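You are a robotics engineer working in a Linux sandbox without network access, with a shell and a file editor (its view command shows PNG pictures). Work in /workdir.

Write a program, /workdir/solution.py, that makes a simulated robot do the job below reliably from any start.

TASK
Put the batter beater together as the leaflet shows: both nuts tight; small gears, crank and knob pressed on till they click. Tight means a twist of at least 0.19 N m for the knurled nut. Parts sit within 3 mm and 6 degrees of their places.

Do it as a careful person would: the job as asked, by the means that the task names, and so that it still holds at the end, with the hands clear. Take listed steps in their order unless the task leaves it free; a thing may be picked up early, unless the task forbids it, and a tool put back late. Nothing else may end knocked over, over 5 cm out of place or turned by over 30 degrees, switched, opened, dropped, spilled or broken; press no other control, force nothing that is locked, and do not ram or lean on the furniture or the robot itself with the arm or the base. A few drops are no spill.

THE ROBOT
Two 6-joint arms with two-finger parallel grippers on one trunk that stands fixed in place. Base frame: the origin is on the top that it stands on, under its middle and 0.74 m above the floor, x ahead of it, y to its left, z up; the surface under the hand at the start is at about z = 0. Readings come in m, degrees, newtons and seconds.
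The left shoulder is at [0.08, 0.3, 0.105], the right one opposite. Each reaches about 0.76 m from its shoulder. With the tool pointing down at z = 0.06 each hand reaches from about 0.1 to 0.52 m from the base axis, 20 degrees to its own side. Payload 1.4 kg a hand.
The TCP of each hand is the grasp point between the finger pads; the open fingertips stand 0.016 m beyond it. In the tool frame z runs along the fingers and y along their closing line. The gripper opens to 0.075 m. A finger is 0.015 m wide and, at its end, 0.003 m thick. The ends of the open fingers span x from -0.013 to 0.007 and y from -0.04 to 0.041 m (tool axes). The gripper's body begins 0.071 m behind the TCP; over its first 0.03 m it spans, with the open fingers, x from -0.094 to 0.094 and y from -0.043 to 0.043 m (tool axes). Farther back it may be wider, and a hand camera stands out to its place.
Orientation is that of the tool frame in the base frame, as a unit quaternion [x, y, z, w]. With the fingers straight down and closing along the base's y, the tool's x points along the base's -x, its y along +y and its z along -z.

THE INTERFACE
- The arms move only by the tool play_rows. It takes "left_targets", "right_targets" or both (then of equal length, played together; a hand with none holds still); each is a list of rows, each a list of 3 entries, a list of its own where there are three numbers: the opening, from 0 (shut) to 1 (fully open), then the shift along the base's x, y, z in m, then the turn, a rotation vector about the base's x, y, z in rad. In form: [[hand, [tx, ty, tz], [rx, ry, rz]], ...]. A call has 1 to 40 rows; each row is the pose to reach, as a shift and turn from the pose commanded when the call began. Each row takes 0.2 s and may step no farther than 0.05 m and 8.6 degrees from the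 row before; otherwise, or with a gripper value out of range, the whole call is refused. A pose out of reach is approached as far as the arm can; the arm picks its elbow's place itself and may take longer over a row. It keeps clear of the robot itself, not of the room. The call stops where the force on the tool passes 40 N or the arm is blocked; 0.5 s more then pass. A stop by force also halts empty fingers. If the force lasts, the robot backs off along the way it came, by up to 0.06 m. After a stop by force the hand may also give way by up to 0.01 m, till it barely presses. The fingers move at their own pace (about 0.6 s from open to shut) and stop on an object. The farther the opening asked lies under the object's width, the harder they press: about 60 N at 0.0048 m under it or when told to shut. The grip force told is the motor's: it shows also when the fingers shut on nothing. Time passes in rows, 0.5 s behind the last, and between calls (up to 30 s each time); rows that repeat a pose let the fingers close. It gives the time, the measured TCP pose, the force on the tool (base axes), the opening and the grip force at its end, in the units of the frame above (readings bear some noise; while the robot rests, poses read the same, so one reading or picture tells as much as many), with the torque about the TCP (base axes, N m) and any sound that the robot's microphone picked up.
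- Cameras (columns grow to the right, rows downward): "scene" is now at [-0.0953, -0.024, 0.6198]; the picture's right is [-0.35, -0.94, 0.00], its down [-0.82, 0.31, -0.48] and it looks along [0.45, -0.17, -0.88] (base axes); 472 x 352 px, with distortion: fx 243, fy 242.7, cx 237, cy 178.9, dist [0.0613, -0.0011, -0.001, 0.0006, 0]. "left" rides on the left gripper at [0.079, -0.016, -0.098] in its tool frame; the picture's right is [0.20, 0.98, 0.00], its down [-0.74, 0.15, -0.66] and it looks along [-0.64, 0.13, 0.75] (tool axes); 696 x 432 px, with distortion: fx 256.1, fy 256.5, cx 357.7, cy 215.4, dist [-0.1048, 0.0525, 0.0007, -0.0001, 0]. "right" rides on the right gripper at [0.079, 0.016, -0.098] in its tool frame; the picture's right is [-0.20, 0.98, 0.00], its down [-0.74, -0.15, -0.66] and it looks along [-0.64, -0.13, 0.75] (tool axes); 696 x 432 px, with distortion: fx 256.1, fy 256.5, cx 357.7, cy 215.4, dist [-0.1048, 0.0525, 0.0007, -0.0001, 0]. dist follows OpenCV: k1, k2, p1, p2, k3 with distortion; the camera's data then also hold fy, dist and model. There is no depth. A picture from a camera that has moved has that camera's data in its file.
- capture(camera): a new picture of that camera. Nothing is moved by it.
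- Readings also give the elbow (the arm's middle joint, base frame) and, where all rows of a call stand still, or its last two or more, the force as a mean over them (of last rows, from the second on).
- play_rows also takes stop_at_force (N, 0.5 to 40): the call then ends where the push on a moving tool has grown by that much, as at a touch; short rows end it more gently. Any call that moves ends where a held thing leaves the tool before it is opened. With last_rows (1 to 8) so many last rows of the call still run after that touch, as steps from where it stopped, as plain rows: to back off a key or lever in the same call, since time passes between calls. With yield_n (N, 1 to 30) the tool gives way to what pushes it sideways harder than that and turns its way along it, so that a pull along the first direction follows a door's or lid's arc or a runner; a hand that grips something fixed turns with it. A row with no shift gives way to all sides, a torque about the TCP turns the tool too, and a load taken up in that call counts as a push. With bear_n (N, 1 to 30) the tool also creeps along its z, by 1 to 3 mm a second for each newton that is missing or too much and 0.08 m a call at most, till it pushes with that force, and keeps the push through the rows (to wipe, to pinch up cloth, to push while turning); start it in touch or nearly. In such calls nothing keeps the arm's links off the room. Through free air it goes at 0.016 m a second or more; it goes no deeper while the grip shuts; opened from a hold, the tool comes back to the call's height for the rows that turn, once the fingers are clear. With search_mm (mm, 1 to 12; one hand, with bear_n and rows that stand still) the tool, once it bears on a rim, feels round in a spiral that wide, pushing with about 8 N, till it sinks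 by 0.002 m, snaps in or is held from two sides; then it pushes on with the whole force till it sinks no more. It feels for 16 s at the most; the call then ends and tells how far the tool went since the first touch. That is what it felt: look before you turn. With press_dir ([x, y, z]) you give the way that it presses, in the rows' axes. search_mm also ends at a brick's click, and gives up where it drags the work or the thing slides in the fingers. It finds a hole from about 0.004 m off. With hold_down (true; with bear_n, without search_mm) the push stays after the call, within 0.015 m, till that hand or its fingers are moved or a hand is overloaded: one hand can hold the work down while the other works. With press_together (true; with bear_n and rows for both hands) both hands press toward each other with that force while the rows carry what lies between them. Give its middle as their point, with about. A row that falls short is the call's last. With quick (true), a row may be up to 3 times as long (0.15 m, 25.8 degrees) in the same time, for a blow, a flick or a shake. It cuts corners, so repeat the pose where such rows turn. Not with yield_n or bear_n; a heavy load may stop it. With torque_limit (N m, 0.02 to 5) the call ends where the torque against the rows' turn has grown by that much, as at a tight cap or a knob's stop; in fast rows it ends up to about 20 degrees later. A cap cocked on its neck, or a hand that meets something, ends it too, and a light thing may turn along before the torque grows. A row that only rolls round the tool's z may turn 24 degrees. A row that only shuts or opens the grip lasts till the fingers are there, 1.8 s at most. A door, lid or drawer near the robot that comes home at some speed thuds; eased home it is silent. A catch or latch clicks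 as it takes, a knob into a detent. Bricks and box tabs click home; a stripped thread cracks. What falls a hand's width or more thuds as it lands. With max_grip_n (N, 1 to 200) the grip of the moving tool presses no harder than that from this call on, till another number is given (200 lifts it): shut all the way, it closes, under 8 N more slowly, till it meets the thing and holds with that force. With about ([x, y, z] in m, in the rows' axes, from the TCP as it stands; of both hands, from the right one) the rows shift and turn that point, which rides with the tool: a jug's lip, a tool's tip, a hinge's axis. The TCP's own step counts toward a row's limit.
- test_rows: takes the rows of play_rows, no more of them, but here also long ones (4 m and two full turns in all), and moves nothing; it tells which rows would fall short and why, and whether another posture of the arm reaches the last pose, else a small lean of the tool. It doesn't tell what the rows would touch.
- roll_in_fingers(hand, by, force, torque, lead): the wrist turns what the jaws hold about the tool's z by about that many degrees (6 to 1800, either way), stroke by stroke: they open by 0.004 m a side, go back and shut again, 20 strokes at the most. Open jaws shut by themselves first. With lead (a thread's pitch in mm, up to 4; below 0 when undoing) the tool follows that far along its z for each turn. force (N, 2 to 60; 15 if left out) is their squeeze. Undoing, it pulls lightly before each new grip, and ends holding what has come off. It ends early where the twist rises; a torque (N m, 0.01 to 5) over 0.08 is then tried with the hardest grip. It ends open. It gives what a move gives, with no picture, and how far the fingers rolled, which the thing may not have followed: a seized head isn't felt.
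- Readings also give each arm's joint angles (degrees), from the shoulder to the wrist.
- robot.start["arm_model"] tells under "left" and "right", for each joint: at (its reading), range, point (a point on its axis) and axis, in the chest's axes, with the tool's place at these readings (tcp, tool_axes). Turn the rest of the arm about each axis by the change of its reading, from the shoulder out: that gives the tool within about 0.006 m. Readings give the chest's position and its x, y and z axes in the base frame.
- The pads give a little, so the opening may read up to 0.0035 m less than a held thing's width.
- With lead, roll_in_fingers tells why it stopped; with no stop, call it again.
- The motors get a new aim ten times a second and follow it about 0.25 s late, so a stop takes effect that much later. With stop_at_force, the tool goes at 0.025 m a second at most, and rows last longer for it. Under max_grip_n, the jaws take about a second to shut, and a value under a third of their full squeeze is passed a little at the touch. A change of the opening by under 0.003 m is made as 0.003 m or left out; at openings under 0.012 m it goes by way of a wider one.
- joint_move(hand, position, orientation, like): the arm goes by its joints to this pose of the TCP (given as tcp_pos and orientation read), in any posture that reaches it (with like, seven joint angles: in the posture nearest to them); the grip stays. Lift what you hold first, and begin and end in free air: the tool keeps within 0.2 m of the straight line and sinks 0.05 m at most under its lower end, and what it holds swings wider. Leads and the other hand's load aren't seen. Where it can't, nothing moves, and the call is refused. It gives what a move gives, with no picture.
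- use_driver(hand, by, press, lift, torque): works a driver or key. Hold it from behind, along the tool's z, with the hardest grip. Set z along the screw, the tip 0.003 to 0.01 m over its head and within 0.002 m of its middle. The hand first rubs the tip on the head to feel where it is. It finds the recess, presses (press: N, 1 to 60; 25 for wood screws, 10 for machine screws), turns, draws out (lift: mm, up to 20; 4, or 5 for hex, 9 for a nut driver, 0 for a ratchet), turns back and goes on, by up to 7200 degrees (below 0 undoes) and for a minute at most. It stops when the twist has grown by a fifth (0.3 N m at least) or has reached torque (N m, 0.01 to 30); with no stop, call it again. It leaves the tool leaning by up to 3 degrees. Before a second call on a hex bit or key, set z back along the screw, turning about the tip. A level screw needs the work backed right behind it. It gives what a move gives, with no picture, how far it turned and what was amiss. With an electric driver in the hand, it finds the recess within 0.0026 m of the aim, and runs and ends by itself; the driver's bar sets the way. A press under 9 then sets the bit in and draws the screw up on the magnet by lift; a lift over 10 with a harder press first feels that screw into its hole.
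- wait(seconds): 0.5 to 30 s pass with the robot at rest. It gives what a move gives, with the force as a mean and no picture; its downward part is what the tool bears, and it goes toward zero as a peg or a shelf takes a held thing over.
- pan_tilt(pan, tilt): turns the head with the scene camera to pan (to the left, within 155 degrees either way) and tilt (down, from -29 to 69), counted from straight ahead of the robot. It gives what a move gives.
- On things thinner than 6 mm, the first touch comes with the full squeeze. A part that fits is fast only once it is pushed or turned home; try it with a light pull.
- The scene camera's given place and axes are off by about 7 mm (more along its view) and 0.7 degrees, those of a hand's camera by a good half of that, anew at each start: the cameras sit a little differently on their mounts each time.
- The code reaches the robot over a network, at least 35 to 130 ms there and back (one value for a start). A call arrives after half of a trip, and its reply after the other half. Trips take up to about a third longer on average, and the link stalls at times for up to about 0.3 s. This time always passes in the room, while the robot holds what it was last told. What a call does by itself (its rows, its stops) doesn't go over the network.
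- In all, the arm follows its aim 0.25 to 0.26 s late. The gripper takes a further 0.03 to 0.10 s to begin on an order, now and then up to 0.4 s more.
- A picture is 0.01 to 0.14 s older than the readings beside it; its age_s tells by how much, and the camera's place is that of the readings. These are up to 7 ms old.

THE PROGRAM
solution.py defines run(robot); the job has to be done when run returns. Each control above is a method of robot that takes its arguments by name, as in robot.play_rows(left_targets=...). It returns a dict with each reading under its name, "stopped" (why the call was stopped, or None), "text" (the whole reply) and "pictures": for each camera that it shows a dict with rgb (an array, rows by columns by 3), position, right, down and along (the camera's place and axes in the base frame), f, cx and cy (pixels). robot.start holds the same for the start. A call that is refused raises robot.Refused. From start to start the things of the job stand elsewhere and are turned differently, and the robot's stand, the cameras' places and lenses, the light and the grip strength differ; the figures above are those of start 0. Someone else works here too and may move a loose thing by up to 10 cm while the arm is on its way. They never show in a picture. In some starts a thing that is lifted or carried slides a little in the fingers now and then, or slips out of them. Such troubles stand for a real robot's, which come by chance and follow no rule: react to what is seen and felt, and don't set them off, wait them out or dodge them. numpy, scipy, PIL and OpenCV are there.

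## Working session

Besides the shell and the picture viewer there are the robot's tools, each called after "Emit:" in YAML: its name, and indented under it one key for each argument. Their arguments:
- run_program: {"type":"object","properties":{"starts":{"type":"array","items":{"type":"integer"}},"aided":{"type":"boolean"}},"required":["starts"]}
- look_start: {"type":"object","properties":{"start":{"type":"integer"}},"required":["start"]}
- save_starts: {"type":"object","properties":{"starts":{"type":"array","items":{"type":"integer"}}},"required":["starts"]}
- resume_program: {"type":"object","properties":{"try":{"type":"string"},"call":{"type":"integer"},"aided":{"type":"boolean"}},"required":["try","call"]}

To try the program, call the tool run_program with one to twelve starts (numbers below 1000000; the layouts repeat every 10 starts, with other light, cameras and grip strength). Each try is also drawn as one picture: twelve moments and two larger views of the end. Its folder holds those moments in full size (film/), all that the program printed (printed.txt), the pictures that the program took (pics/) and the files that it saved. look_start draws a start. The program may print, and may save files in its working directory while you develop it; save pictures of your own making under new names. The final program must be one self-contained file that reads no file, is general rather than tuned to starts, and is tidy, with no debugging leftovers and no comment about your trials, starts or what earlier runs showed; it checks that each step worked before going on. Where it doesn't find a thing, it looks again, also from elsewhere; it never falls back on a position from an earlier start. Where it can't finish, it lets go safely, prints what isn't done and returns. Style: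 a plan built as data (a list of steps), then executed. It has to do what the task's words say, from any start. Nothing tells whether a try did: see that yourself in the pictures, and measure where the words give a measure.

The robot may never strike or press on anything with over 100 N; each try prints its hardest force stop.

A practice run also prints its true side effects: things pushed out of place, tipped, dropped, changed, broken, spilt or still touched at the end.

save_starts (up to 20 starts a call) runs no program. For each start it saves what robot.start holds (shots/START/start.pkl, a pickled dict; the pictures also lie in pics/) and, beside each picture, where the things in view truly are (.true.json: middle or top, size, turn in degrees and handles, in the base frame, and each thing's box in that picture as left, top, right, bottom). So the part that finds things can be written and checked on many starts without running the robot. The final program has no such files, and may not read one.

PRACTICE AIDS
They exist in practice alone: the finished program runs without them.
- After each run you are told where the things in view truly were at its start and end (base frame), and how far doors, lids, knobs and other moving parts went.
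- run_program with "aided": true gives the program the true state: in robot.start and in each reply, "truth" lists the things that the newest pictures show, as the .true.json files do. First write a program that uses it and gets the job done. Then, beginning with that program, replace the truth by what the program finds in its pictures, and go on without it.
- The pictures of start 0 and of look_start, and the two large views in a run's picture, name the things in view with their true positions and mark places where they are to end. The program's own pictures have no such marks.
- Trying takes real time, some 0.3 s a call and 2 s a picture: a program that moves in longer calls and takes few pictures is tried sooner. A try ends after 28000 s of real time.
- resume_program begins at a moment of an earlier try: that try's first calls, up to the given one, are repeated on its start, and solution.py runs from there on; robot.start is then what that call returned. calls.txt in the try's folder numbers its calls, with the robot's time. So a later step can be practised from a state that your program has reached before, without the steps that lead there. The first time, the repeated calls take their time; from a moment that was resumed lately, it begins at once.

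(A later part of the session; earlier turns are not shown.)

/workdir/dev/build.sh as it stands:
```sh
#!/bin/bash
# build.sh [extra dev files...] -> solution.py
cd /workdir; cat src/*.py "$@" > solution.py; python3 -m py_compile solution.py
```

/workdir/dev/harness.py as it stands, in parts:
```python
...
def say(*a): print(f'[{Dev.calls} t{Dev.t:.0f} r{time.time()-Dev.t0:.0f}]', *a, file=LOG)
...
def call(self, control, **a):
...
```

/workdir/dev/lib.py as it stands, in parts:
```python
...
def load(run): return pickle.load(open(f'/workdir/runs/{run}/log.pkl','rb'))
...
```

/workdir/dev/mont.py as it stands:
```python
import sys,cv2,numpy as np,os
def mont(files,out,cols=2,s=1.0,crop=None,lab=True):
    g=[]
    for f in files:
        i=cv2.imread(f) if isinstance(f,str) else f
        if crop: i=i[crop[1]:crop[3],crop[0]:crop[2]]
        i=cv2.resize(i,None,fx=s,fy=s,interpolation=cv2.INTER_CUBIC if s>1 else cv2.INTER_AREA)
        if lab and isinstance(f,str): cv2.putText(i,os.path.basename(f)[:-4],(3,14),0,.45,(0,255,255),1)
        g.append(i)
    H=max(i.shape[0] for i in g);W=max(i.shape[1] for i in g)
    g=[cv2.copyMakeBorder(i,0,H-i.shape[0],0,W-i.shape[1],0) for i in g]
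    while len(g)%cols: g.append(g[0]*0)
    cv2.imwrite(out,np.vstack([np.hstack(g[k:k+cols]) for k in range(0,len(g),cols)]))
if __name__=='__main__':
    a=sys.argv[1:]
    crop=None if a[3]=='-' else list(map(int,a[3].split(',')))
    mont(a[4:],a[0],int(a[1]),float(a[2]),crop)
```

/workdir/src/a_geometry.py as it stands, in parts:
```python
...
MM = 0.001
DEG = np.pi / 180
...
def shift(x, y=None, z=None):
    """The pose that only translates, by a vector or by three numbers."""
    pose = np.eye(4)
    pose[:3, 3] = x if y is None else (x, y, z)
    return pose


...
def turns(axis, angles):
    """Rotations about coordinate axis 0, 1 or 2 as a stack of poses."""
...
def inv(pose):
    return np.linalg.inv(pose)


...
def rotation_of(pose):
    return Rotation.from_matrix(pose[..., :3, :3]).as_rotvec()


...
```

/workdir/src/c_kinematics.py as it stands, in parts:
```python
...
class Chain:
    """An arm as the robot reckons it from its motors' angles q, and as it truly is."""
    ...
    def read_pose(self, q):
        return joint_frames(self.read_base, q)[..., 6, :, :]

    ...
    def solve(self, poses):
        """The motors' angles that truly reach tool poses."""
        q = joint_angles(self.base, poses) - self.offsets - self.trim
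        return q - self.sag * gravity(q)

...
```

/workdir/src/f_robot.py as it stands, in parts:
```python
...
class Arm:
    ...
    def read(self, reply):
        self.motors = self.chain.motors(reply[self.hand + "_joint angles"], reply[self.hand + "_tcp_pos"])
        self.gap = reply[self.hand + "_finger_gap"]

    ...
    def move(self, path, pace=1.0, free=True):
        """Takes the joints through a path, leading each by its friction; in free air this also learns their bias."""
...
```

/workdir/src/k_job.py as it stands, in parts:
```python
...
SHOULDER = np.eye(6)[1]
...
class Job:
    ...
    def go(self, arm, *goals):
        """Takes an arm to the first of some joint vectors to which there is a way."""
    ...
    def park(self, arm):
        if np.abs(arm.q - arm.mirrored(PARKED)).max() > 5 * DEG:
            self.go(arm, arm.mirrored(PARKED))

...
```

```bash
cd /workdir; cat dev/ex8.py dev/an10.py; ls runs; cut -c1-220 runs/009_start1/log.txt | tail -32
```

```text
def run(robot):
    job=start(robot);rig=job.rig;D=[]
    for arm in rig.arms.values(): arm.move([arm.q-28*DEG*SHOULDER])
    arm=rig.arms['right'];job.park(rig.arms['left'])
    q0=arm.chain.solve(shift(.42,-.2,.2)@turns(2,.25)@turns(1,145*DEG));job.go(arm,q0)
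    def play(tag,*aims):
        start=arm.chain.read_pose(arm.aim);rows=[[0.3,(p[:3,3]-start[:3,3]).tolist(),rotation_of(p@inv(start)).tolist()] for p in arm.chain.read_pose(np.array(aims))]
        r=rig.call('play_rows',right_targets=rows);arm.aim=aims[-1]
        D.append((tag,np.array(aims),arm.motors,{k:v for k,v in r.items() if k.startswith('right') or k=='time_s'}))
    E=np.eye(6)*DEG
    for k in range(8): play('rest',arm.aim)
    for j in range(6):
        for s in (1,-1):
            for k in range(18 if s>0 else 26): play(f'ramp{j}',arm.aim+s*.12*E[j])
            for k in range(3): play(f'hold{j}',arm.aim)
        play('centre',arm.motors)
    for j in range(6):
        for a in (.4,-.4,.6,-.6,.8,-.8,1.,-1.,1.2,-1.2,1.5,-1.5):
            m=arm.motors;play(f'pulse{j}',m+a*E[j],m)
    pickle.dump(D,open('D.pkl','wb'))
exec(open('/workdir/dev/lib.py').read())
np.set_printoptions(precision=2,suppress=True,linewidth=250,formatter={'float':lambda v:f'{v:.2f}'})
D=pickle.load(open(f'runs/{sys.argv[1]}/D.pkl','rb'))
print(D[0][3]);print(D[0][2]/DEG,gravity(D[0][2]))
for d in D[:8]:print(d[3]['time_s'],(d[1][-1]-d[2])/DEG)
for j in range(6):
    S=[k for k,d in enumerate(D) if d[0] in(f'ramp{j}',f'hold{j}')]
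    print('J',j+1,'lag',np.array([(D[k][1][-1]-D[k][2])[j] for k in S])/DEG)
    print('    dq',np.array([(D[k][2]-D[k-1][2])[j] for k in S])/DEG)
    print('    others rms',np.std([(D[k][2]-D[k-1][2]) for k in S],0)/DEG)
for j in range(6):
    S=[k for k,d in enumerate(D) if d[0]==f'pulse{j}']
    print('pulse',j+1,np.array([(D[k][2]-D[k-1][2])[j] for k in S])/DEG,np.std([(D[k][2]-D[k-1][2]) for k in S],0)/DEG)
002_start0
003_start0
004_start0
004_start3
005_start0
006_start0
007_start0
008_start0
008_start1
008_start2
008_start3
008_start4
008_start5
008_start6
008_start7
008_start8
008_start9
009_start0
009_start1
010_start0
[145 t246 r246]   glance beater 1.41 moved [-0.4 -0.1  0.5] [-0.1  0.1  0.1] cams l[-0.5 -0.9 -1.1] r[-0.2  0.3  0.2] | sta0.93 pot1.14 bea0.88
[146 t248 r247] TEXT play_rows right joints allow a turn about the tool's z of: [100.0, -140.0]
[148 t250 r248]   settle 3x from [ 0.8  0.8 -8.4] to [ 0.1 -0.3 -0.4] [ 0.2 -0.6  0.2] bias [-0.1  -0.42  0.01 -0.22 -0.06 -0.16]
[150 t250 r250]   glance beater 1.37 moved [ 0.1 -0.   0.3] [ 0.2 -0.  -0. ] cams l[-0.5 -1.  -1.5] r[-0.2  0.6  0.1] | sta0.94 pot1.19 bea0.88
[151 t251 r251]   settle 1x from [-0.3  0.2  0.1] to [-0.1  0.1  0.1] [ 0.4 -0.6  0.1] bias [-0.1  -0.42  0.01 -0.22 -0.06 -0.03]
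[153 t255 r255] height 1.4 [0.8 0.2 1.4] [ 0.2 -0.2 -0.2]
[155 t255 r257]   glance beater 0.94 moved [ 0.4  0.1 -0.8] [ 0.2 -1.5 -0.1] cams l[-1.2 -0.6 -1.2] r[ 0.2 -0.3 -0.2] | sta0.97 pot1.13 bea0.87
[155 t255 r257] seen height 1.5 [ 2.1 -0.8  1.5] [ 0.2 -1.8  0.2]
[160 t259 r261]   glance beater 1.10 moved [ 0.8 -0.2  0.8] [ 0.1 -0.6 -0. ] cams l[-0.8 -0.9 -1.4] r[-0.   0.4 -0. ] | sta0.94 pot1.17 bea0.74
[160 t259 r261] TRUTH stand[319, -69, 82]y-88.0t0 pot[320, -69, 59]y-88.0t0 beater[319, -37, 77]y29.0t0 beater[322, -101, 77]y-30.0t0
[160 t259 r261] SAVED second beater
[160 t259 r262] STEP bridge left 1.1 p30
[161 t265 r265] TEXT play_rows right joints allow a turn about the tool's z of: [140.0, -140.0]
[162 t266 r265] TEXT play_rows left joints allow a turn about the tool's z of: [200.0, -40.0]
[163 t271 r268] TEXT play_rows left joints allow a turn about the tool's z of: [40.0, -200.0]
[164 t271 r269]   glance bridge 1.30 moved [ 0.2 -0.4  0.1] [-0.   0.  -0.3] cams l[-0.2  0.2 -0.5] | 
[167 t274 r271]   settle 2x from [ 1.2  0.7 -1.2] to [-0.1  0.   0.7] [0.2 0.2 0.1] bias [ 0.08  0.33 -0.19  0.25  0.04  0.15]
[169 t276 r272] gap 43.7
[171 t278 r274]   glance bridge 1.21 moved [-0.3 -0.  -2.1] [ 0.5 -0.4 -0.2] cams l[0. 0. 0.] | 
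[172 t281 r278] TEXT play_rows left joints allow a turn about the tool's z of: [80.0, -160.0]
[173 t285 r283] TEXT play_rows right joints allow a turn about the tool's z of: [20.0, -230.0]
[175 t285 r285]   glance bridge 0.93 moved [-0.   0.   0.1] [-0.3 -0.1  0.1] cams l[-1.3 -0.7 -0.9] r[ 0.1  0.2 -0.1] | sta0.78 pot1.22 bea0.60 bea0.57
[176 t287 r286] TEXT play_rows left joints allow a turn about the tool's z of: [80.0, -160.0]
[181 t291 r290]   settle 6x from [ 3.5 -2.7 -5.5] to [-0.7  0.   2.5] [-0.4  0.1  0.1] bias [-0.19 -0.78 -0.62 -0.14  0.05 -0.13]
[183 t291 r292]   glance bridge 0.91 moved [ 0.  -0.1  0. ] [-0.1 -0.1  0.1] cams l[-0.5 -0.6 -1.5] r[-0.   0.3 -0.6] | sta0.85 pot1.21 bea0.68 bea0.65
[189 t297 r299]   settle 6x from [-1.6 -0.7  3.5] to [-1.8  1.2 -2.5] [ 0.6  0.4 -0.1] bias [-0.19 -0.23 -0.36 -0.34  0.1  -0.08]
[191 t301 r303] height 61.2 [-9.2 -2.2 50.4] [-4.2  6.7 -0.3]
[193 t301 r305]   glance bridge 0.91 moved [-0.7  0.1  0.6] [-0.3  6.9  0.3] cams l[ 0.1  0.4 -0.2] r[ 0.1  0.1 -0.6] | sta0.84 pot1.17 bea0.73 bea0.71
[193 t301 r305] seen height 51.9 [-8.1 -3.  51.6] [-4.8 -0.2  0.3]
[198 t305 r311]   glance bridge 0.30 moved [-1.9  1.6  7. ] [1.2 2.9 0.8] cams l[-0.9 -0.9 -1.4] r[-0.3  0.1 -0.5] | sta0.71 pot1.03 bea0.90 bea0.51
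[198 t305 r311] TRUTH stand[319, -69, 82]y-88.0t0 pot[320, -69, 59]y-88.0t0 bridge[360, -74, 98]y-89.0t180 beater[319, -37, 77]y29.0t0 beater[321, -101, 77]y-29.0t0
[198 t305 r311] SAVED bridge
```

```bash
cd /workdir; cat > dev/ex9.py <<'EOF'
def run(robot):
    job=start(robot);rig=job.rig;D=[];rng=np.random.default_rng(1)
    for arm in rig.arms.values(): arm.move([arm.q-28*DEG*SHOULDER])
    arm=rig.arms['right'];job.park(rig.arms['left'])
    q0=arm.chain.solve(shift(.32,-.02,.2)@turns(2,.7)@turns(1,155*DEG));job.go(arm,q0)
    def play(tag,*aims,**o):
        start=arm.chain.read_pose(arm.aim);rows=[[0.3,(p[:3,3]-start[:3,3]).tolist(),rotation_of(p@inv(start)).tolist()] for p in arm.chain.read_pose(np.array(aims))]
        r=rig.call('play_rows',right_targets=rows,**o);arm.aim=aims[-1]
        D.append((tag,np.array(aims),arm.motors,r['time_s']))
    S=np.array([1,-1,-1,-1,1,1])*DEG
    P={'step2':[2,2,2,0],'step1.5':[1.5,1.5,1.5,0],'two3':[3,3,1.5,0],'slow':[2,2,1.5,1,.6,.3,.15,0],'dith':[1.5,-1.3,1.1,-.9,.75,-.6,.5,-.4,.3,-.2,.1,0],
       'dith2':list(np.repeat([1.4,-1.1,.85,-.65,.5,-.35,.2,0],2)),'hold':[2,2,0]+[0]*12}
    for name,prof in P.items():
        for k in range(7):
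            t=q0+rng.uniform(-.4,.4,6)*DEG
            play(name,*[t+a*S for a in prof])
            if k>=4: play(name+'+J2',t+.9*DEG*SHOULDER)
    for k in range(7):
        t=q0+rng.uniform(-.4,.4,6)*DEG
        play('creep6',t+2*S,t+2*S,t,*[t+(-1)**i*3*DEG*np.eye(6)[5] for i in range(14)],t)
    pickle.dump(D,open('D.pkl','wb'))
EOF
cat > dev/an11.py <<'EOF'
exec(open('/workdir/dev/lib.py').read())
np.set_printoptions(precision=2,suppress=True,linewidth=250,formatter={'float':lambda v:f'{v:5.2f}'})
for r in sys.argv[1:]:
    D=pickle.load(open(f'runs/{r}/D.pkl','rb'));print(r,D[0][2]/DEG)
    for name in dict.fromkeys(d[0] for d in D):
        if '+' in name:
            L=np.array([D[k][2]-D[k-1][2] for k,d in enumerate(D) if d[0]==name])/DEG
        else: L=np.array([d[1][-1]-d[2] for d in D if d[0]==name])/DEG
        print(f'{name:10s} mean',L.mean(0),'sd',L.std(0,ddof=1))
EOF
dev/build.sh dev/harness.py dev/ex9.py
```

```text
(no output)
```

Emit:
run_program:
  starts: [0,1]
  aided: true

```text
start 0: the program crashed; ended at 34 s after 25 calls; force stops 0; side effects: none; picture: runs/011_start0/film.png
truly, at the start (base frame, m): beater stand middle [0.264, -0.14, 0.082], turned -18.0 degrees; beating pot middle [0.246, 0.104, 0.043], turned -92.0 degrees; gear bridge middle [0.432, 0.105, 0.029], turned -90.0 degrees; drive gear middle [0.395, -0.526, 0.023], turned -6.0 degrees; gear cover middle [0.508, 0.105, 0.021], turned -90.0 degrees; wire beater middle [0.314, -0.292, 0.065], turned 141.0 degrees; spacer sleeve middle [0.175, -0.394, 0.011], turned -179.0 degrees; wire beater middle [0.491, -0.085, 0.057], turned 42.0 degrees; spacer sleeve middle [0.242, -0.447, 0.019], turned 54.0 degrees; crank arm middle [0.282, -0.569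, 0.009], turned 34.0 degrees; crank knob middle [0.503, -0.505, 0.012], turned -98.0 degrees; small gear middle [0.36, 0.044, 0.009], turned 173.0 degrees; knurled nut middle [0.417, -0.375, 0.014], turned -174.0 degrees; small gear middle [0.189, -0.276, 0.009], turned 15.0 degrees; knurled nut middle [0.545, -0.412, 0.006], turned -141.0 degrees; short divider middle [0.288, -0.652, 0.051], turned 0.0 degrees
truly, at the end (base frame, m): beater stand middle [0.264, -0.14, 0.082], turned -18.0 degrees; beating pot middle [0.246, 0.104, 0.043], turned -92.0 degrees; gear bridge middle [0.432, 0.105, 0.029], turned -90.0 degrees; gear cover middle [0.508, 0.105, 0.021], turned -90.0 degrees; wire beater middle [0.314, -0.292, 0.065], turned 141.0 degrees; wire beater middle [0.491, -0.085, 0.057], turned 42.0 degrees; crank arm middle [0.282, -0.569, 0.009], turned 34.0 degrees; small gear middle [0.36, 0.044, 0.009], turned 173.0 degrees; knurled nut middle [0.417, -0.375, 0.014], turned -174.0 degrees; small gear middle [0.189, -0.276, 0.009], turned 15.0 degrees; knurled nut middle [0.545, -0.412, 0.006], turned -141.0 degrees; plate rest middle [0.47, 0.105, 0.009], turned -90.0 degrees; leaflet middle [0.647, -0.16, 0.133], turned -89.0 degrees; beater parts board middle [0.373, -0.368, 0.018], turned -90.0 degrees
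Traceback (most recent call last):
  File "solution.py", line 1061, in call
    reply = getattr(self.robot, control)(**arguments)
Refused: row 1 steps farther than a row can; nothing moved

The above exception was the direct cause of the following exception:

Traceback (most recent call last):
  File "solution.py", line 2048, in run
    play(name,*[t+a*S for a in prof])
    ~~~~^^^^^^^^^^^^^^^^^^^^^^^^^^^^^
  File "solution.py", line 2040, in play
    r=rig.call('play_rows',right_targets=rows,**o);arm.aim=aims[-1]
  File "solution.py", line 1969, in call
    r = _call(self, control, **a)
  File "solution.py", line 1063, in call
    raise Trouble(f"the robot refused {control}: {refusal}") from refusal
<run_path>.Trouble: the robot refused play_rows: row 1 steps farther than a row can; nothing moved

start 1: the program crashed; ended at 34 s after 25 calls; force stops 0; side effects: none; picture: runs/011_start1/film.png
truly, at the start (base frame, m): beater stand middle [0.319, -0.069, 0.082], turned -88.0 degrees; beating pot middle [0.271, 0.236, 0.043], turned -119.0 degrees; gear bridge middle [0.432, 0.155, 0.029], turned -90.0 degrees; drive gear middle [0.488, -0.143, 0.023], turned -82.0 degrees; gear cover middle [0.508, 0.155, 0.021], turned -90.0 degrees; wire beater middle [0.359, -0.479, 0.057], turned -35.0 degrees; spacer sleeve middle [0.496, -0.01, 0.011], turned -13.0 degrees; wire beater middle [0.49, -0.48, 0.057], turned -90.0 degrees; spacer sleeve middle [0.461, -0.022, 0.011], turned 178.0 degrees; crank arm middle [0.299, -0.283, 0.017], turned 18.0 degrees; crank knob middle [0.273, -0.392, 0.02], turned 3.0 degrees; small gear middle [0.193, -0.224, 0.009], turned 82.0 degrees; knurled nut middle [0.431, -0.487, 0.006], turned 161.0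 degrees; small gear middle [0.154, -0.032, 0.009], turned -40.0 degrees; knurled nut middle [0.202, -0.364, 0.006], turned 43.0 degrees; short divider middle [0.288, -0.602, 0.051], turned 0.0 degrees
truly, at the end (base frame, m): beater stand middle [0.319, -0.069, 0.082], turned -88.0 degrees; beating pot middle [0.271, 0.236, 0.043], turned -119.0 degrees; gear bridge middle [0.432, 0.155, 0.029], turned -90.0 degrees; drive gear middle [0.488, -0.143, 0.023], turned -82.0 degrees; gear cover middle [0.508, 0.155, 0.021], turned -90.0 degrees; spacer sleeve middle [0.496, -0.01, 0.011], turned -13.0 degrees; spacer sleeve middle [0.461, -0.022, 0.011], turned 178.0 degrees; crank arm middle [0.299, -0.283, 0.017], turned 18.0 degrees; small gear middle [0.193, -0.224, 0.009], turned 82.0 degrees; small gear middle [0.154, -0.032, 0.009], turned -40.0 degrees; plate rest middle [0.47, 0.155, 0.009], turned -90.0 degrees; leaflet middle [0.642, -0.1, 0.133], turned -90.0 degrees; beater parts board middle [0.373, -0.318, 0.018], turned -90.0 degrees
Traceback (most recent call last):
  File "solution.py", line 1061, in call
    reply = getattr(self.robot, control)(**arguments)
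Refused: row 1 steps farther than a row can; nothing moved

The above exception was the direct cause of the following exception:

Traceback (most recent call last):
  File "solution.py", line 2048, in run
    play(name,*[t+a*S for a in prof])
    ~~~~^^^^^^^^^^^^^^^^^^^^^^^^^^^^^
  File "solution.py", line 2040, in play
    r=rig.call('play_rows',right_targets=rows,**o);arm.aim=aims[-1]
  File "solution.py", line 1969, in call
    r = _call(self, control, **a)
  File "solution.py", line 1063, in call
    raise Trouble(f"the robot refused {control}: {refusal}") from refusal
<run_path>.Trouble: the robot refused play_rows: row 1 steps farther than a row can; nothing moved
```

```bash
cd /workdir; sed -i 's/S=np.array(\[1,-1,-1,-1,1,1\])/S=np.array([1,-1,1,-1,1,1])/; s/(-1)\*\*i\*3\*DEG/(-1)**i*2*DEG/' dev/ex9.py; sed -i "s/^def run(robot):/def run(robot):\n    try: run2(robot)\n    except Exception: say(traceback.format_exc()); print('failed')\ndef run2(robot):/" dev/ex9.py; dev/build.sh dev/harness.py dev/ex9.py
```

```text
(no output)
```

Emit:
run_program:
  starts: [0,1]
  aided: true

```text
start 0: the program ran to its end; ended at 173 s after 81 calls; force stops 0; side effects: none; picture: runs/012_start0/film.png
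truly, at the start (base frame, m): beater stand middle [0.264, -0.14, 0.082], turned -18.0 degrees; beating pot middle [0.246, 0.104, 0.043], turned -92.0 degrees; gear bridge middle [0.432, 0.105, 0.029], turned -90.0 degrees; drive gear middle [0.395, -0.526, 0.023], turned -6.0 degrees; gear cover middle [0.508, 0.105, 0.021], turned -90.0 degrees; wire beater middle [0.314, -0.292, 0.065], turned 141.0 degrees; spacer sleeve middle [0.175, -0.394, 0.011], turned -179.0 degrees; wire beater middle [0.491, -0.085, 0.057], turned 42.0 degrees; spacer sleeve middle [0.242, -0.447, 0.019], turned 54.0 degrees; crank arm middle [0.282, -0.569, 0.009], turned 34.0 degrees; crank knob middle [0.503, -0.505, 0.012], turned -98.0 degrees; small gear middle [0.36, 0.044, 0.009], turned 173.0 degrees; knurled nut middle [0.417, -0.375, 0.014], turned -174.0 degrees; small gear middle [0.189, -0.276, 0.009], turned 15.0 degrees; knurled nut middle [0.545, -0.412, 0.006], turned -141.0 degrees; short divider middle [0.288, -0.652, 0.051], turned 0.0 degrees
truly, at the end (base frame, m): beater stand middle [0.264, -0.14, 0.082], turned -18.0 degrees; beating pot middle [0.246, 0.104, 0.043], turned -92.0 degrees; gear bridge middle [0.432, 0.105, 0.029], turned -90.0 degrees; gear cover middle [0.508, 0.105, 0.021], turned -90.0 degrees; wire beater middle [0.314, -0.292, 0.065], turned 141.0 degrees; wire beater middle [0.491, -0.085, 0.057], turned 42.0 degrees; crank arm middle [0.282, -0.569, 0.009], turned 34.0 degrees; small gear middle [0.36, 0.044, 0.009], turned 173.0 degrees; knurled nut middle [0.417, -0.375, 0.014], turned -174.0 degrees; small gear middle [0.189, -0.276, 0.009], turned 15.0 degrees; knurled nut middle [0.545, -0.412, 0.006], turned -141.0 degrees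; plate rest middle [0.47, 0.105, 0.009], turned -90.0 degrees; leaflet middle [0.647, -0.16, 0.133], turned -89.0 degrees; beater parts board middle [0.373, -0.368, 0.018], turned -90.0 degrees

start 1: the program ran to its end; ended at 172 s after 81 calls; force stops 0; side effects: none; picture: runs/012_start1/film.png
truly, at the start (base frame, m): beater stand middle [0.319, -0.069, 0.082], turned -88.0 degrees; beating pot middle [0.271, 0.236, 0.043], turned -119.0 degrees; gear bridge middle [0.432, 0.155, 0.029], turned -90.0 degrees; drive gear middle [0.488, -0.143, 0.023], turned -82.0 degrees; gear cover middle [0.508, 0.155, 0.021], turned -90.0 degrees; wire beater middle [0.359, -0.479, 0.057], turned -35.0 degrees; spacer sleeve middle [0.496, -0.01, 0.011], turned -13.0 degrees; wire beater middle [0.49, -0.48, 0.057], turned -90.0 degrees; spacer sleeve middle [0.461, -0.022, 0.011], turned 178.0 degrees; crank arm middle [0.299, -0.283, 0.017], turned 18.0 degrees; crank knob middle [0.273, -0.392, 0.02], turned 3.0 degrees; small gear middle [0.193, -0.224, 0.009], turned 82.0 degrees; knurled nut middle [0.431, -0.487, 0.006], turned 161.0 degrees; small gear middle [0.154, -0.032, 0.009], turned -40.0 degrees; knurled nut middle [0.202, -0.364, 0.006], turned 43.0 degrees; short divider middle [0.288, -0.602, 0.051], turned 0.0 degrees
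truly, at the end (base frame, m): beater stand middle [0.319, -0.069, 0.082], turned -88.0 degrees; beating pot middle [0.271, 0.236, 0.043], turned -119.0 degrees; gear bridge middle [0.432, 0.155, 0.029], turned -90.0 degrees; drive gear middle [0.488, -0.143, 0.023], turned -82.0 degrees; gear cover middle [0.508, 0.155, 0.021], turned -90.0 degrees; spacer sleeve middle [0.496, -0.01, 0.011], turned -13.0 degrees; spacer sleeve middle [0.461, -0.022, 0.011], turned 178.0 degrees; crank arm middle [0.299, -0.283, 0.017], turned 18.0 degrees; small gear middle [0.193, -0.224, 0.009], turned 82.0 degrees; knurled nut middle [0.431, -0.487, 0.006], turned 161.0 degrees; small gear middle [0.154, -0.032, 0.009], turned -40.0 degrees; plate rest middle [0.47, 0.155, 0.009], turned -90.0 degrees; leaflet middle [0.642, -0.1, 0.133], turned -90.0 degrees; beater parts board middle [0.373, -0.318, 0.018], turned -90.0 degrees
```

```bash
cd /workdir; python3 dev/an11.py 012_start0 012_start1
```

```text
012_start0 [47.99 12.42 74.00 67.98  3.50  7.10]
step2      mean [-0.31  0.87 -0.90  0.62 -0.39 -0.33] sd [ 0.05  0.17  0.35  0.25  0.14  0.09]
step2+J2   mean [-0.09  1.12 -0.48  0.27  0.03  0.00] sd [ 0.12  0.27  0.24  0.24  0.14  0.00]
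step1.5    mean [-0.25  0.53 -0.55  0.42 -0.28 -0.29] sd [ 0.09  0.34  0.42  0.30  0.18  0.11]
step1.5+J2 mean [-0.04  0.88 -0.21  0.14  0.10 -0.03] sd [ 0.09  0.20  0.20  0.16  0.11  0.05]
two3       mean [-0.19  0.79 -0.53  0.59 -0.39 -0.32] sd [ 0.07  0.21  0.25  0.20  0.09  0.07]
two3+J2    mean [-0.07  1.14 -0.35  0.31  0.02 -0.07] sd [ 0.10  0.14  0.18  0.14  0.10  0.12]
slow       mean [-0.30  0.72 -0.65  0.60 -0.63 -0.38] sd [ 0.10  0.17  0.22  0.20  0.13  0.11]
slow+J2    mean [-0.13  0.73 -0.13  0.12 -0.11 -0.07] sd [ 0.10  0.04  0.11  0.15  0.06  0.11]
dith       mean [-0.07 -0.01 -0.07  0.04  0.03 -0.07] sd [ 0.06  0.07  0.20  0.17  0.12  0.08]
dith+J2    mean [-0.05  0.25  0.06 -0.04 -0.03 -0.00] sd [ 0.10  0.16  0.09  0.07  0.04  0.00]
dith2      mean [-0.04 -0.07 -0.12  0.01  0.06 -0.09] sd [ 0.08  0.15  0.26  0.19  0.13  0.13]
dith2+J2   mean [ 0.03  0.14  0.02 -0.08  0.02  0.07] sd [ 0.15  0.11  0.01  0.04  0.07  0.21]
hold       mean [-0.16  0.95 -0.93  0.61 -0.32 -0.33] sd [ 0.09  0.23  0.30  0.21  0.12  0.13]
hold+J2    mean [-0.06  0.78 -0.28  0.19 -0.04  0.00] sd [ 0.10  0.44  0.30  0.19  0.05  0.10]
creep6     mean [-0.18  0.53 -0.25  0.10 -0.25  0.07] sd [ 0.09  0.08  0.12  0.08  0.08  0.15]
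012_start1 [48.00 12.87 73.89 67.91  3.40  7.20]
step2      mean [-0.39  0.63 -0.73  0.63 -0.41 -0.36] sd [ 0.12  0.16  0.33  0.21  0.15  0.12]
step2+J2   mean [-0.10  0.87 -0.27  0.14  0.00 -0.03] sd [ 0.13  0.17  0.11  0.07  0.10  0.15]
step1.5    mean [-0.40  0.35 -0.31  0.25 -0.33 -0.33] sd [ 0.12  0.12  0.43  0.34  0.12  0.13]
step1.5+J2 mean [-0.14  0.69 -0.32  0.19 -0.02 -0.06] sd [ 0.10  0.31  0.19  0.10  0.09  0.06]
two3       mean [-0.28  0.73 -0.35  0.53 -0.52 -0.39] sd [ 0.10  0.18  0.20  0.17  0.17  0.04]
two3+J2    mean [-0.06  0.94 -0.17  0.27 -0.12 -0.10] sd [ 0.03  0.27  0.06  0.19  0.16  0.00]
slow       mean [-0.37  0.51 -0.40  0.47 -0.64 -0.45] sd [ 0.11  0.14  0.17  0.19  0.15  0.12]
slow+J2    mean [-0.14  0.57 -0.20  0.16 -0.11 -0.17] sd [ 0.11  0.43  0.27  0.23  0.11  0.06]
dith       mean [-0.01 -0.18  0.14 -0.11  0.04  0.02] sd [ 0.08  0.18  0.20  0.15  0.09  0.09]
dith+J2    mean [-0.01  0.09  0.09 -0.05  0.02 -0.00] sd [ 0.08  0.01  0.13  0.09  0.09  0.00]
dith2      mean [-0.00 -0.12  0.07 -0.07  0.03 -0.02] sd [ 0.06  0.19  0.26  0.21  0.12  0.10]
dith2+J2   mean [ 0.01  0.13  0.05 -0.05 -0.01  0.04] sd [ 0.06  0.07  0.08  0.03  0.02  0.06]
hold       mean [-0.35  0.62 -0.51  0.42 -0.39 -0.49] sd [ 0.12  0.12  0.37  0.20  0.21  0.12]
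hold+J2    mean [-0.06  0.88 -0.24  0.19  0.06 -0.20] sd [ 0.05  0.07  0.24  0.16  0.10  0.17]
creep6     mean [-0.14  0.38 -0.13  0.04 -0.26  0.32] sd [ 0.08  0.10  0.21  0.14  0.09  0.16]
```

```bash
cd /workdir; cat > dev/an12.py <<'EOF'
exec(open('/workdir/dev/lib.py').read())
np.set_printoptions(precision=2,suppress=True,linewidth=250,formatter={'float':lambda v:f'{v:5.2f}'})
ch=Chain('right')
def cart(a,b):
    A,B=ch.read_pose(a),ch.read_pose(b);R=turns(2,-a[0])[:3,:3]
    return np.r_[R@(A[:3,3]-B[:3,3])/MM,R@rotation_of(A@inv(B))/DEG]
for r in sys.argv[1:]:
    D=pickle.load(open(f'runs/{r}/D.pkl','rb'));print(r,D[0][2]/DEG)
    for name in dict.fromkeys(d[0] for d in D):
        if '+' in name: continue
        L=np.array([cart(d[1][-1],d[2]) for d in D if d[0]==name])
        print(f'{name:10s} mean',L.mean(0),'sd',L.std(0,ddof=1))
        if name in('step2','dith') and r==sys.argv[1]:
            for k,d in enumerate(D):
                if d[0]==name: print('     ',(d[1][-1]-d[2])/DEG,(d[1][-1]-D[0][2])/DEG,d[2]/DEG)
EOF
python3 dev/an12.py 012_start0 012_start1
```

```text
012_start0 [47.99 12.42 74.00 67.98  3.50  7.10]
step2      mean [ 1.41 -1.23 -1.47  0.20  0.61  0.15] sd [ 0.62  0.34  1.13  0.12  0.21  0.08]
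      [-0.26  0.84 -1.19  0.86 -0.43 -0.25] [-0.26  0.84 -1.19  0.86 -0.43 -0.25] [47.99 12.42 74.00 67.98  3.50  7.10]
      [-0.31  1.04 -1.16  0.80 -0.48 -0.26] [-0.00  0.41 -0.86  0.12 -0.08 -0.16] [48.29 11.79 74.29 67.30  3.90  7.20]
      [-0.35  0.76 -0.46  0.42 -0.45 -0.47] [-0.40  0.71 -1.06  0.46 -0.58 -0.27] [47.94 12.37 73.40 68.02  3.38  7.30]
      [-0.29  0.63 -0.43  0.36 -0.30 -0.40] [-0.50  0.29 -0.70  0.32 -0.29  0.20] [47.78 12.08 73.72 67.94  3.51  7.70]
      [-0.26  1.10 -1.05  0.90 -0.17 -0.31] [ 0.10  0.66 -0.87  0.32 -0.55  0.19] [48.35 11.98 74.18 67.39  3.12  7.59]
      [-0.34  0.78 -0.72  0.30 -0.30 -0.25] [-0.25  0.17 -0.81  0.72 -0.19  0.15] [48.08 11.82 73.91 68.40  3.61  7.50]
      [-0.40  0.95 -1.27  0.68 -0.58 -0.40] [-0.63  0.50 -0.94  0.15 -0.17  0.09] [47.76 11.98 74.33 67.44  3.92  7.59]
step1.5    mean [ 0.67 -1.08 -0.93  0.13  0.42  0.13] sd [ 0.66  0.34  2.53  0.12  0.38  0.11]
two3       mean [ 0.40 -0.40 -2.87  0.21  0.86  0.27] sd [ 0.72  0.38  0.67  0.07  0.21  0.05]
slow       mean [ 0.53 -0.46 -1.81  0.40  0.69  0.32] sd [ 0.43  0.54  0.20  0.10  0.14  0.10]
dith       mean [ 0.02 -0.59  0.42 -0.05 -0.05 -0.02] sd [ 0.23  0.32  0.87  0.10  0.13  0.10]
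      [-0.09  0.03  0.19 -0.17 -0.18 -0.18] [-0.50  0.87 -0.70  0.38 -0.17 -0.28] [47.57 13.26 73.11 68.53  3.51  7.00]
      [-0.16  0.11 -0.31  0.25 -0.01 -0.16] [-0.36  0.48 -1.29  0.49  0.09 -0.36] [47.79 12.80 73.02 68.22  3.61  6.90]
      [-0.03 -0.01 -0.21  0.11  0.12 -0.04] [-0.07  0.43 -1.14  0.82 -0.67 -0.34] [47.96 12.86 73.07 68.69  2.72  6.80]
      [-0.06 -0.04  0.08  0.00  0.06  0.02] [ 0.13  0.29 -0.62  0.58 -0.04 -0.08] [48.18 12.75 73.30 68.56  3.41  7.00]
      [-0.12  0.00 -0.29  0.24 -0.07 -0.01] [-0.38  0.69 -1.28  0.45 -0.39 -0.21] [47.73 13.11 73.00 68.20  3.18  6.90]
      [ 0.04 -0.13 -0.06 -0.11  0.15 -0.10] [-0.56  0.26 -0.85  0.41 -0.05 -0.10] [47.39 12.81 73.20 68.50  3.30  7.10]
      [-0.06 -0.04  0.08 -0.06  0.14  0.02] [ 0.02  0.66 -0.82  0.33 -0.06 -0.39] [48.07 13.13 73.09 68.37  3.31  6.70]
dith2      mean [ 0.16 -0.52  1.08 -0.09 -0.18  0.01] sd [ 0.51  0.42  1.44  0.12  0.17  0.13]
hold       mean [ 1.68 -0.39 -1.74  0.14  0.64  0.28] sd [ 0.53  0.59  1.22  0.12  0.20  0.10]
creep6     mean [ 1.22 -0.39 -2.16  0.26  0.38 -0.13] sd [ 0.24  0.55  0.32  0.10  0.08  0.14]
012_start1 [48.00 12.87 73.89 67.91  3.40  7.20]
step2      mean [ 0.49 -1.70 -0.86  0.21  0.55  0.11] sd [ 0.68  0.47  1.94  0.11  0.25  0.08]
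step1.5    mean [ 0.40 -1.92 -0.89  0.16  0.31  0.04] sd [ 0.71  0.60  1.98  0.11  0.17  0.10]
two3       mean [ 0.03 -0.67 -3.40  0.29  0.93  0.30] sd [ 0.53  0.41  0.74  0.14  0.19  0.05]
slow       mean [ 0.01 -0.94 -1.66  0.38  0.60  0.32] sd [ 0.17  0.55  0.32  0.12  0.16  0.18]
dith       mean [-0.25 -0.14  0.52 -0.03 -0.15 -0.04] sd [ 0.38  0.38  1.07  0.05  0.17  0.08]
dith2      mean [-0.13 -0.13  0.41 -0.03 -0.11 -0.00] sd [ 0.56  0.40  0.87  0.09  0.14  0.09]
hold       mean [ 0.73 -1.57 -1.71  0.13  0.55  0.26] sd [ 0.50  0.57  1.64  0.16  0.25  0.07]
creep6     mean [ 0.86  0.05 -1.80  0.37  0.28 -0.31] sd [ 0.27  0.38  0.53  0.12  0.09  0.15]
```

```bash
cd /workdir; cat > dev/ex9.py <<'EOF'
def run(robot):
    try: run2(robot)
    except Exception: say(traceback.format_exc()); print('failed')
def run2(robot):
    job=start(robot);rig=job.rig;D=[];rng=np.random.default_rng(1)
    for arm in rig.arms.values(): arm.move([arm.q-28*DEG*SHOULDER])
    arm=rig.arms['right'];job.park(rig.arms['left'])
    far=robot.start['right_tcp_pos'][1]>-.6
    P0=shift(.32,-.02,.2)@turns(2,.7)@turns(1,155*DEG) if not far else shift(.36,.1,.2)@turns(2,.9)@turns(1,145*DEG)
    job.go(arm,arm.chain.solve(P0))
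    def play(tag,*aims,**o):
        start=arm.chain.read_pose(arm.aim);rows=[[0.3,(p[:3,3]-start[:3,3]).tolist(),rotation_of(p@inv(start)).tolist()] for p in arm.chain.read_pose(np.array(aims))]
        r=rig.call('play_rows',right_targets=rows,**o);arm.aim=aims[-1]
        D.append((tag,np.array(aims),arm.motors,r['time_s']))
    A=np.array([.55,-1.1,1.0,-1.4,1.3,.9])*DEG
    alt=lambda e:e*(-1.)**np.arange(len(e))
    P={'lin10':(A,alt(np.linspace(1,.3,10))),'lin20':(A,alt(np.linspace(1,.3,20))),'same':(np.abs(A)*.9,alt(np.linspace(1,.3,14))),
       'const':(A*.8,alt(np.ones(10))),'lowc':(A*.55,alt(np.ones(10))),'wrist':(A*[1,0,0,1,1,1],alt(np.linspace(1,.5,10))),'none':(A*0,np.ones(10)),
       'big':(A*[1.3,1,1,1.5,1.5,1.5],alt(np.linspace(1,.25,14)))}
    for name,(amp,prof) in P.items():
        for k in range(8):
            T=shift(rng.uniform(-2,2,3)*MM)@P0
            up=arm.chain.solve(shift(*rng.uniform(-1.5,1.5,2)*MM,10*MM)@T);t=arm.chain.solve(T)
            line=up+(t-up)*np.minimum(np.arange(len(prof))/6,1)[:,None]
            play(name,up,up,*(line+prof[:,None]*amp),t)
    pickle.dump(D,open('D.pkl','wb'))
EOF
dev/build.sh dev/harness.py dev/ex9.py; python3 - <<'EOF'
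import pickle
for n in range(10): print(n,pickle.load(open(f'/workdir/shots/{n}/start.pkl','rb'))['right_tcp_pos'])
EOF
```

```text
0 [0.1906, -0.6286, 0.1177]
1 [0.1792, -0.5318, 0.1199]
2 [0.1906, -0.63, 0.1172]
3 [0.3985, -0.2942, 0.12]
4 [0.3956, -0.2949, 0.1252]
5 [0.3986, -0.2951, 0.1212]
6 [0.3892, -0.2205, 0.1214]
7 [0.3981, -0.2949, 0.1209]
8 [0.399, -0.2943, 0.1208]
9 [0.3947, -0.2949, 0.1266]
```

Emit:
run_program:
  starts: [0,1]
  aided: true

```text
start 0: the program ran to its end; ended at 243 s after 68 calls; force stops 0; side effects: none; picture: runs/013_start0/film.png
truly, at the start (base frame, m): beater stand middle [0.264, -0.14, 0.082], turned -18.0 degrees; beating pot middle [0.246, 0.104, 0.043], turned -92.0 degrees; gear bridge middle [0.432, 0.105, 0.029], turned -90.0 degrees; drive gear middle [0.395, -0.526, 0.023], turned -6.0 degrees; gear cover middle [0.508, 0.105, 0.021], turned -90.0 degrees; wire beater middle [0.314, -0.292, 0.065], turned 141.0 degrees; spacer sleeve middle [0.175, -0.394, 0.011], turned -179.0 degrees; wire beater middle [0.491, -0.085, 0.057], turned 42.0 degrees; spacer sleeve middle [0.242, -0.447, 0.019], turned 54.0 degrees; crank arm middle [0.282, -0.569, 0.009], turned 34.0 degrees; crank knob middle [0.503, -0.505, 0.012], turned -98.0 degrees; small gear middle [0.36, 0.044, 0.009], turned 173.0 degrees; knurled nut middle [0.417, -0.375, 0.014], turned -174.0 degrees; small gear middle [0.189, -0.276, 0.009], turned 15.0 degrees; knurled nut middle [0.545, -0.412, 0.006], turned -141.0 degrees; short divider middle [0.288, -0.652, 0.051], turned 0.0 degrees
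truly, at the end (base frame, m): beater stand middle [0.264, -0.14, 0.082], turned -18.0 degrees; beating pot middle [0.246, 0.104, 0.043], turned -92.0 degrees; gear bridge middle [0.432, 0.105, 0.029], turned -90.0 degrees; gear cover middle [0.508, 0.105, 0.021], turned -90.0 degrees; wire beater middle [0.314, -0.292, 0.065], turned 141.0 degrees; wire beater middle [0.491, -0.085, 0.057], turned 42.0 degrees; crank arm middle [0.282, -0.569, 0.009], turned 34.0 degrees; small gear middle [0.36, 0.044, 0.009], turned 173.0 degrees; knurled nut middle [0.417, -0.375, 0.014], turned -174.0 degrees; small gear middle [0.189, -0.276, 0.009], turned 15.0 degrees; knurled nut middle [0.545, -0.412, 0.006], turned -141.0 degrees; plate rest middle [0.47, 0.105, 0.009], turned -90.0 degrees; leaflet middle [0.647, -0.16, 0.133], turned -89.0 degrees; beater parts board middle [0.373, -0.368, 0.018], turned -90.0 degrees

start 1: the program ran to its end; ended at 244 s after 68 calls; force stops 0; side effects: none; picture: runs/013_start1/film.png
truly, at the start (base frame, m): beater stand middle [0.319, -0.069, 0.082], turned -88.0 degrees; beating pot middle [0.271, 0.236, 0.043], turned -119.0 degrees; gear bridge middle [0.432, 0.155, 0.029], turned -90.0 degrees; drive gear middle [0.488, -0.143, 0.023], turned -82.0 degrees; gear cover middle [0.508, 0.155, 0.021], turned -90.0 degrees; wire beater middle [0.359, -0.479, 0.057], turned -35.0 degrees; spacer sleeve middle [0.496, -0.01, 0.011], turned -13.0 degrees; wire beater middle [0.49, -0.48, 0.057], turned -90.0 degrees; spacer sleeve middle [0.461, -0.022, 0.011], turned 178.0 degrees; crank arm middle [0.299, -0.283, 0.017], turned 18.0 degrees; crank knob middle [0.273, -0.392, 0.02], turned 3.0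 degrees; small gear middle [0.193, -0.224, 0.009], turned 82.0 degrees; knurled nut middle [0.431, -0.487, 0.006], turned 161.0 degrees; small gear middle [0.154, -0.032, 0.009], turned -40.0 degrees; knurled nut middle [0.202, -0.364, 0.006], turned 43.0 degrees; short divider middle [0.288, -0.602, 0.051], turned 0.0 degrees
truly, at the end (base frame, m): beater stand middle [0.319, -0.069, 0.082], turned -88.0 degrees; beating pot middle [0.271, 0.236, 0.043], turned -119.0 degrees; gear bridge middle [0.432, 0.155, 0.029], turned -90.0 degrees; drive gear middle [0.488, -0.143, 0.023], turned -82.0 degrees; gear cover middle [0.508, 0.155, 0.021], turned -90.0 degrees; wire beater middle [0.359, -0.479, 0.057], turned -35.0 degrees; spacer sleeve middle [0.496, -0.01, 0.011], turned -13.0 degrees; wire beater middle [0.49, -0.48, 0.057], turned -90.0 degrees; spacer sleeve middle [0.461, -0.022, 0.011], turned 178.0 degrees; crank knob middle [0.273, -0.392, 0.02], turned 3.0 degrees; small gear middle [0.193, -0.224, 0.009], turned 82.0 degrees; knurled nut middle [0.431, -0.487, 0.006], turned 161.0 degrees; small gear middle [0.154, -0.032, 0.009], turned -40.0 degrees; plate rest middle [0.47, 0.155, 0.009], turned -90.0 degrees; leaflet middle [0.642, -0.1, 0.133], turned -90.0 degrees
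```

```bash
cd /workdir; python3 dev/an12.py 013_start0 013_start1; python3 dev/an11.py 013_start0 013_start1
```

```text
013_start0 [47.94 13.42 73.13 68.22  3.42  7.19]
lin10      mean [-0.28 -0.11  1.97 -0.09 -0.34  0.06] sd [ 0.49  0.58  1.46  0.14  0.18  0.12]
lin20      mean [-0.19 -0.03  1.78 -0.05 -0.29  0.03] sd [ 0.37  0.41  0.63  0.09  0.13  0.10]
same       mean [-0.29  0.05  2.52 -0.06 -0.38  0.05] sd [ 0.56  0.47  1.20  0.08  0.23  0.07]
const      mean [ 0.50 -0.11  1.78 -0.26 -0.37 -0.10] sd [ 0.82  0.52  1.17  0.12  0.25  0.10]
lowc       mean [-0.22 -0.15  2.68 -0.20 -0.41 -0.04] sd [ 0.60  0.34  1.44  0.08  0.20  0.08]
wrist      mean [-1.04  0.05  2.33 -0.12 -0.39  0.07] sd [ 1.00  0.58  1.10  0.09  0.17  0.07]
none       mean [ 0.21 -0.93  3.41 -0.20 -1.05 -0.09] sd [ 0.85  0.66  0.99  0.02  0.19  0.08]
big        mean [ 0.24  0.17  1.52 -0.11 -0.29  0.03] sd [ 0.47  0.56  1.16  0.05  0.15  0.10]
013_start1 [53.41 34.07 47.21 63.44  1.10  1.40]
lin10      mean [-0.55  0.17  4.77  0.05 -0.68 -0.08] sd [ 0.67  0.54  2.11  0.06  0.28  0.08]
lin20      mean [-0.18 -0.05  2.27  0.00 -0.37 -0.08] sd [ 0.55  0.68  1.97  0.09  0.28  0.07]
same       mean [-0.32 -0.27  4.25  0.01 -0.53 -0.15] sd [ 0.43  0.83  2.65  0.08  0.32  0.09]
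const      mean [-0.20  0.01  3.51 -0.10 -0.58 -0.27] sd [ 0.69  0.34  2.75  0.10  0.32  0.09]
lowc       mean [-0.59  0.44  5.43 -0.02 -0.78 -0.06] sd [ 0.92  1.01  1.78  0.07  0.30  0.16]
wrist      mean [-0.82  0.78  6.00  0.02 -0.84 -0.12] sd [ 0.77  0.52  1.67  0.07  0.15  0.08]
none       mean [ 0.50  0.95  6.96 -0.00 -1.20 -0.31] sd [ 0.50  0.39  2.02  0.04  0.23  0.07]
big        mean [-0.02  0.12  3.36  0.06 -0.45 -0.13] sd [ 0.66  0.44  1.87  0.05  0.25  0.06]
013_start0 [47.94 13.42 73.13 68.22  3.42  7.19]
lin10      mean [ 0.02 -0.29 -0.02 -0.04  0.07 -0.07] sd [ 0.08  0.16  0.23  0.16  0.15  0.10]
lin20      mean [ 0.02 -0.22 -0.08  0.01  0.04 -0.03] sd [ 0.08  0.06  0.08  0.10  0.08  0.08]
same       mean [ 0.03 -0.29 -0.13  0.04  0.04 -0.05] sd [ 0.08  0.11  0.18  0.16  0.09  0.08]
const      mean [ 0.12 -0.14 -0.15 -0.07  0.33  0.08] sd [ 0.09  0.16  0.27  0.13  0.14  0.13]
lowc       mean [ 0.07 -0.29 -0.17  0.05  0.23  0.02] sd [ 0.05  0.17  0.26  0.18  0.08  0.05]
wrist      mean [ 0.06 -0.50  0.17 -0.07  0.11 -0.06] sd [ 0.08  0.17  0.23  0.14  0.10  0.12]
none       mean [-0.05 -0.82  0.48 -0.71  0.19 -0.05] sd [ 0.11  0.31  0.28  0.11  0.07  0.12]
big        mean [ 0.08 -0.13 -0.12 -0.04  0.12 -0.01] sd [ 0.10  0.10  0.25  0.16  0.08  0.08]
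013_start1 [53.41 34.07 47.21 63.44  1.10  1.40]
lin10      mean [ 0.01 -0.61  0.11 -0.18  0.01  0.10] sd [ 0.05  0.15  0.46  0.29  0.05  0.07]
lin20      mean [ 0.00 -0.33  0.15 -0.18  0.05  0.07] sd [ 0.08  0.14  0.34  0.21  0.08  0.05]
same       mean [-0.02 -0.35 -0.24  0.07  0.07  0.11] sd [ 0.11  0.11  0.49  0.29  0.11  0.10]
const      mean [ 0.07 -0.50  0.21 -0.29  0.28  0.22] sd [ 0.04  0.31  0.31  0.21  0.11  0.11]
lowc       mean [ 0.07 -0.68  0.11 -0.21  0.10  0.10] sd [ 0.10  0.21  0.25  0.20  0.05  0.10]
wrist      mean [ 0.11 -0.77  0.15 -0.21  0.11  0.20] sd [ 0.06  0.21  0.23  0.20  0.06  0.08]
none       mean [ 0.17 -0.75  0.03 -0.47  0.28  0.39] sd [ 0.05  0.25  0.18  0.11  0.06  0.10]
big        mean [ 0.01 -0.23 -0.25  0.04  0.04  0.15] sd [ 0.05  0.09  0.33  0.22  0.06  0.04]
```

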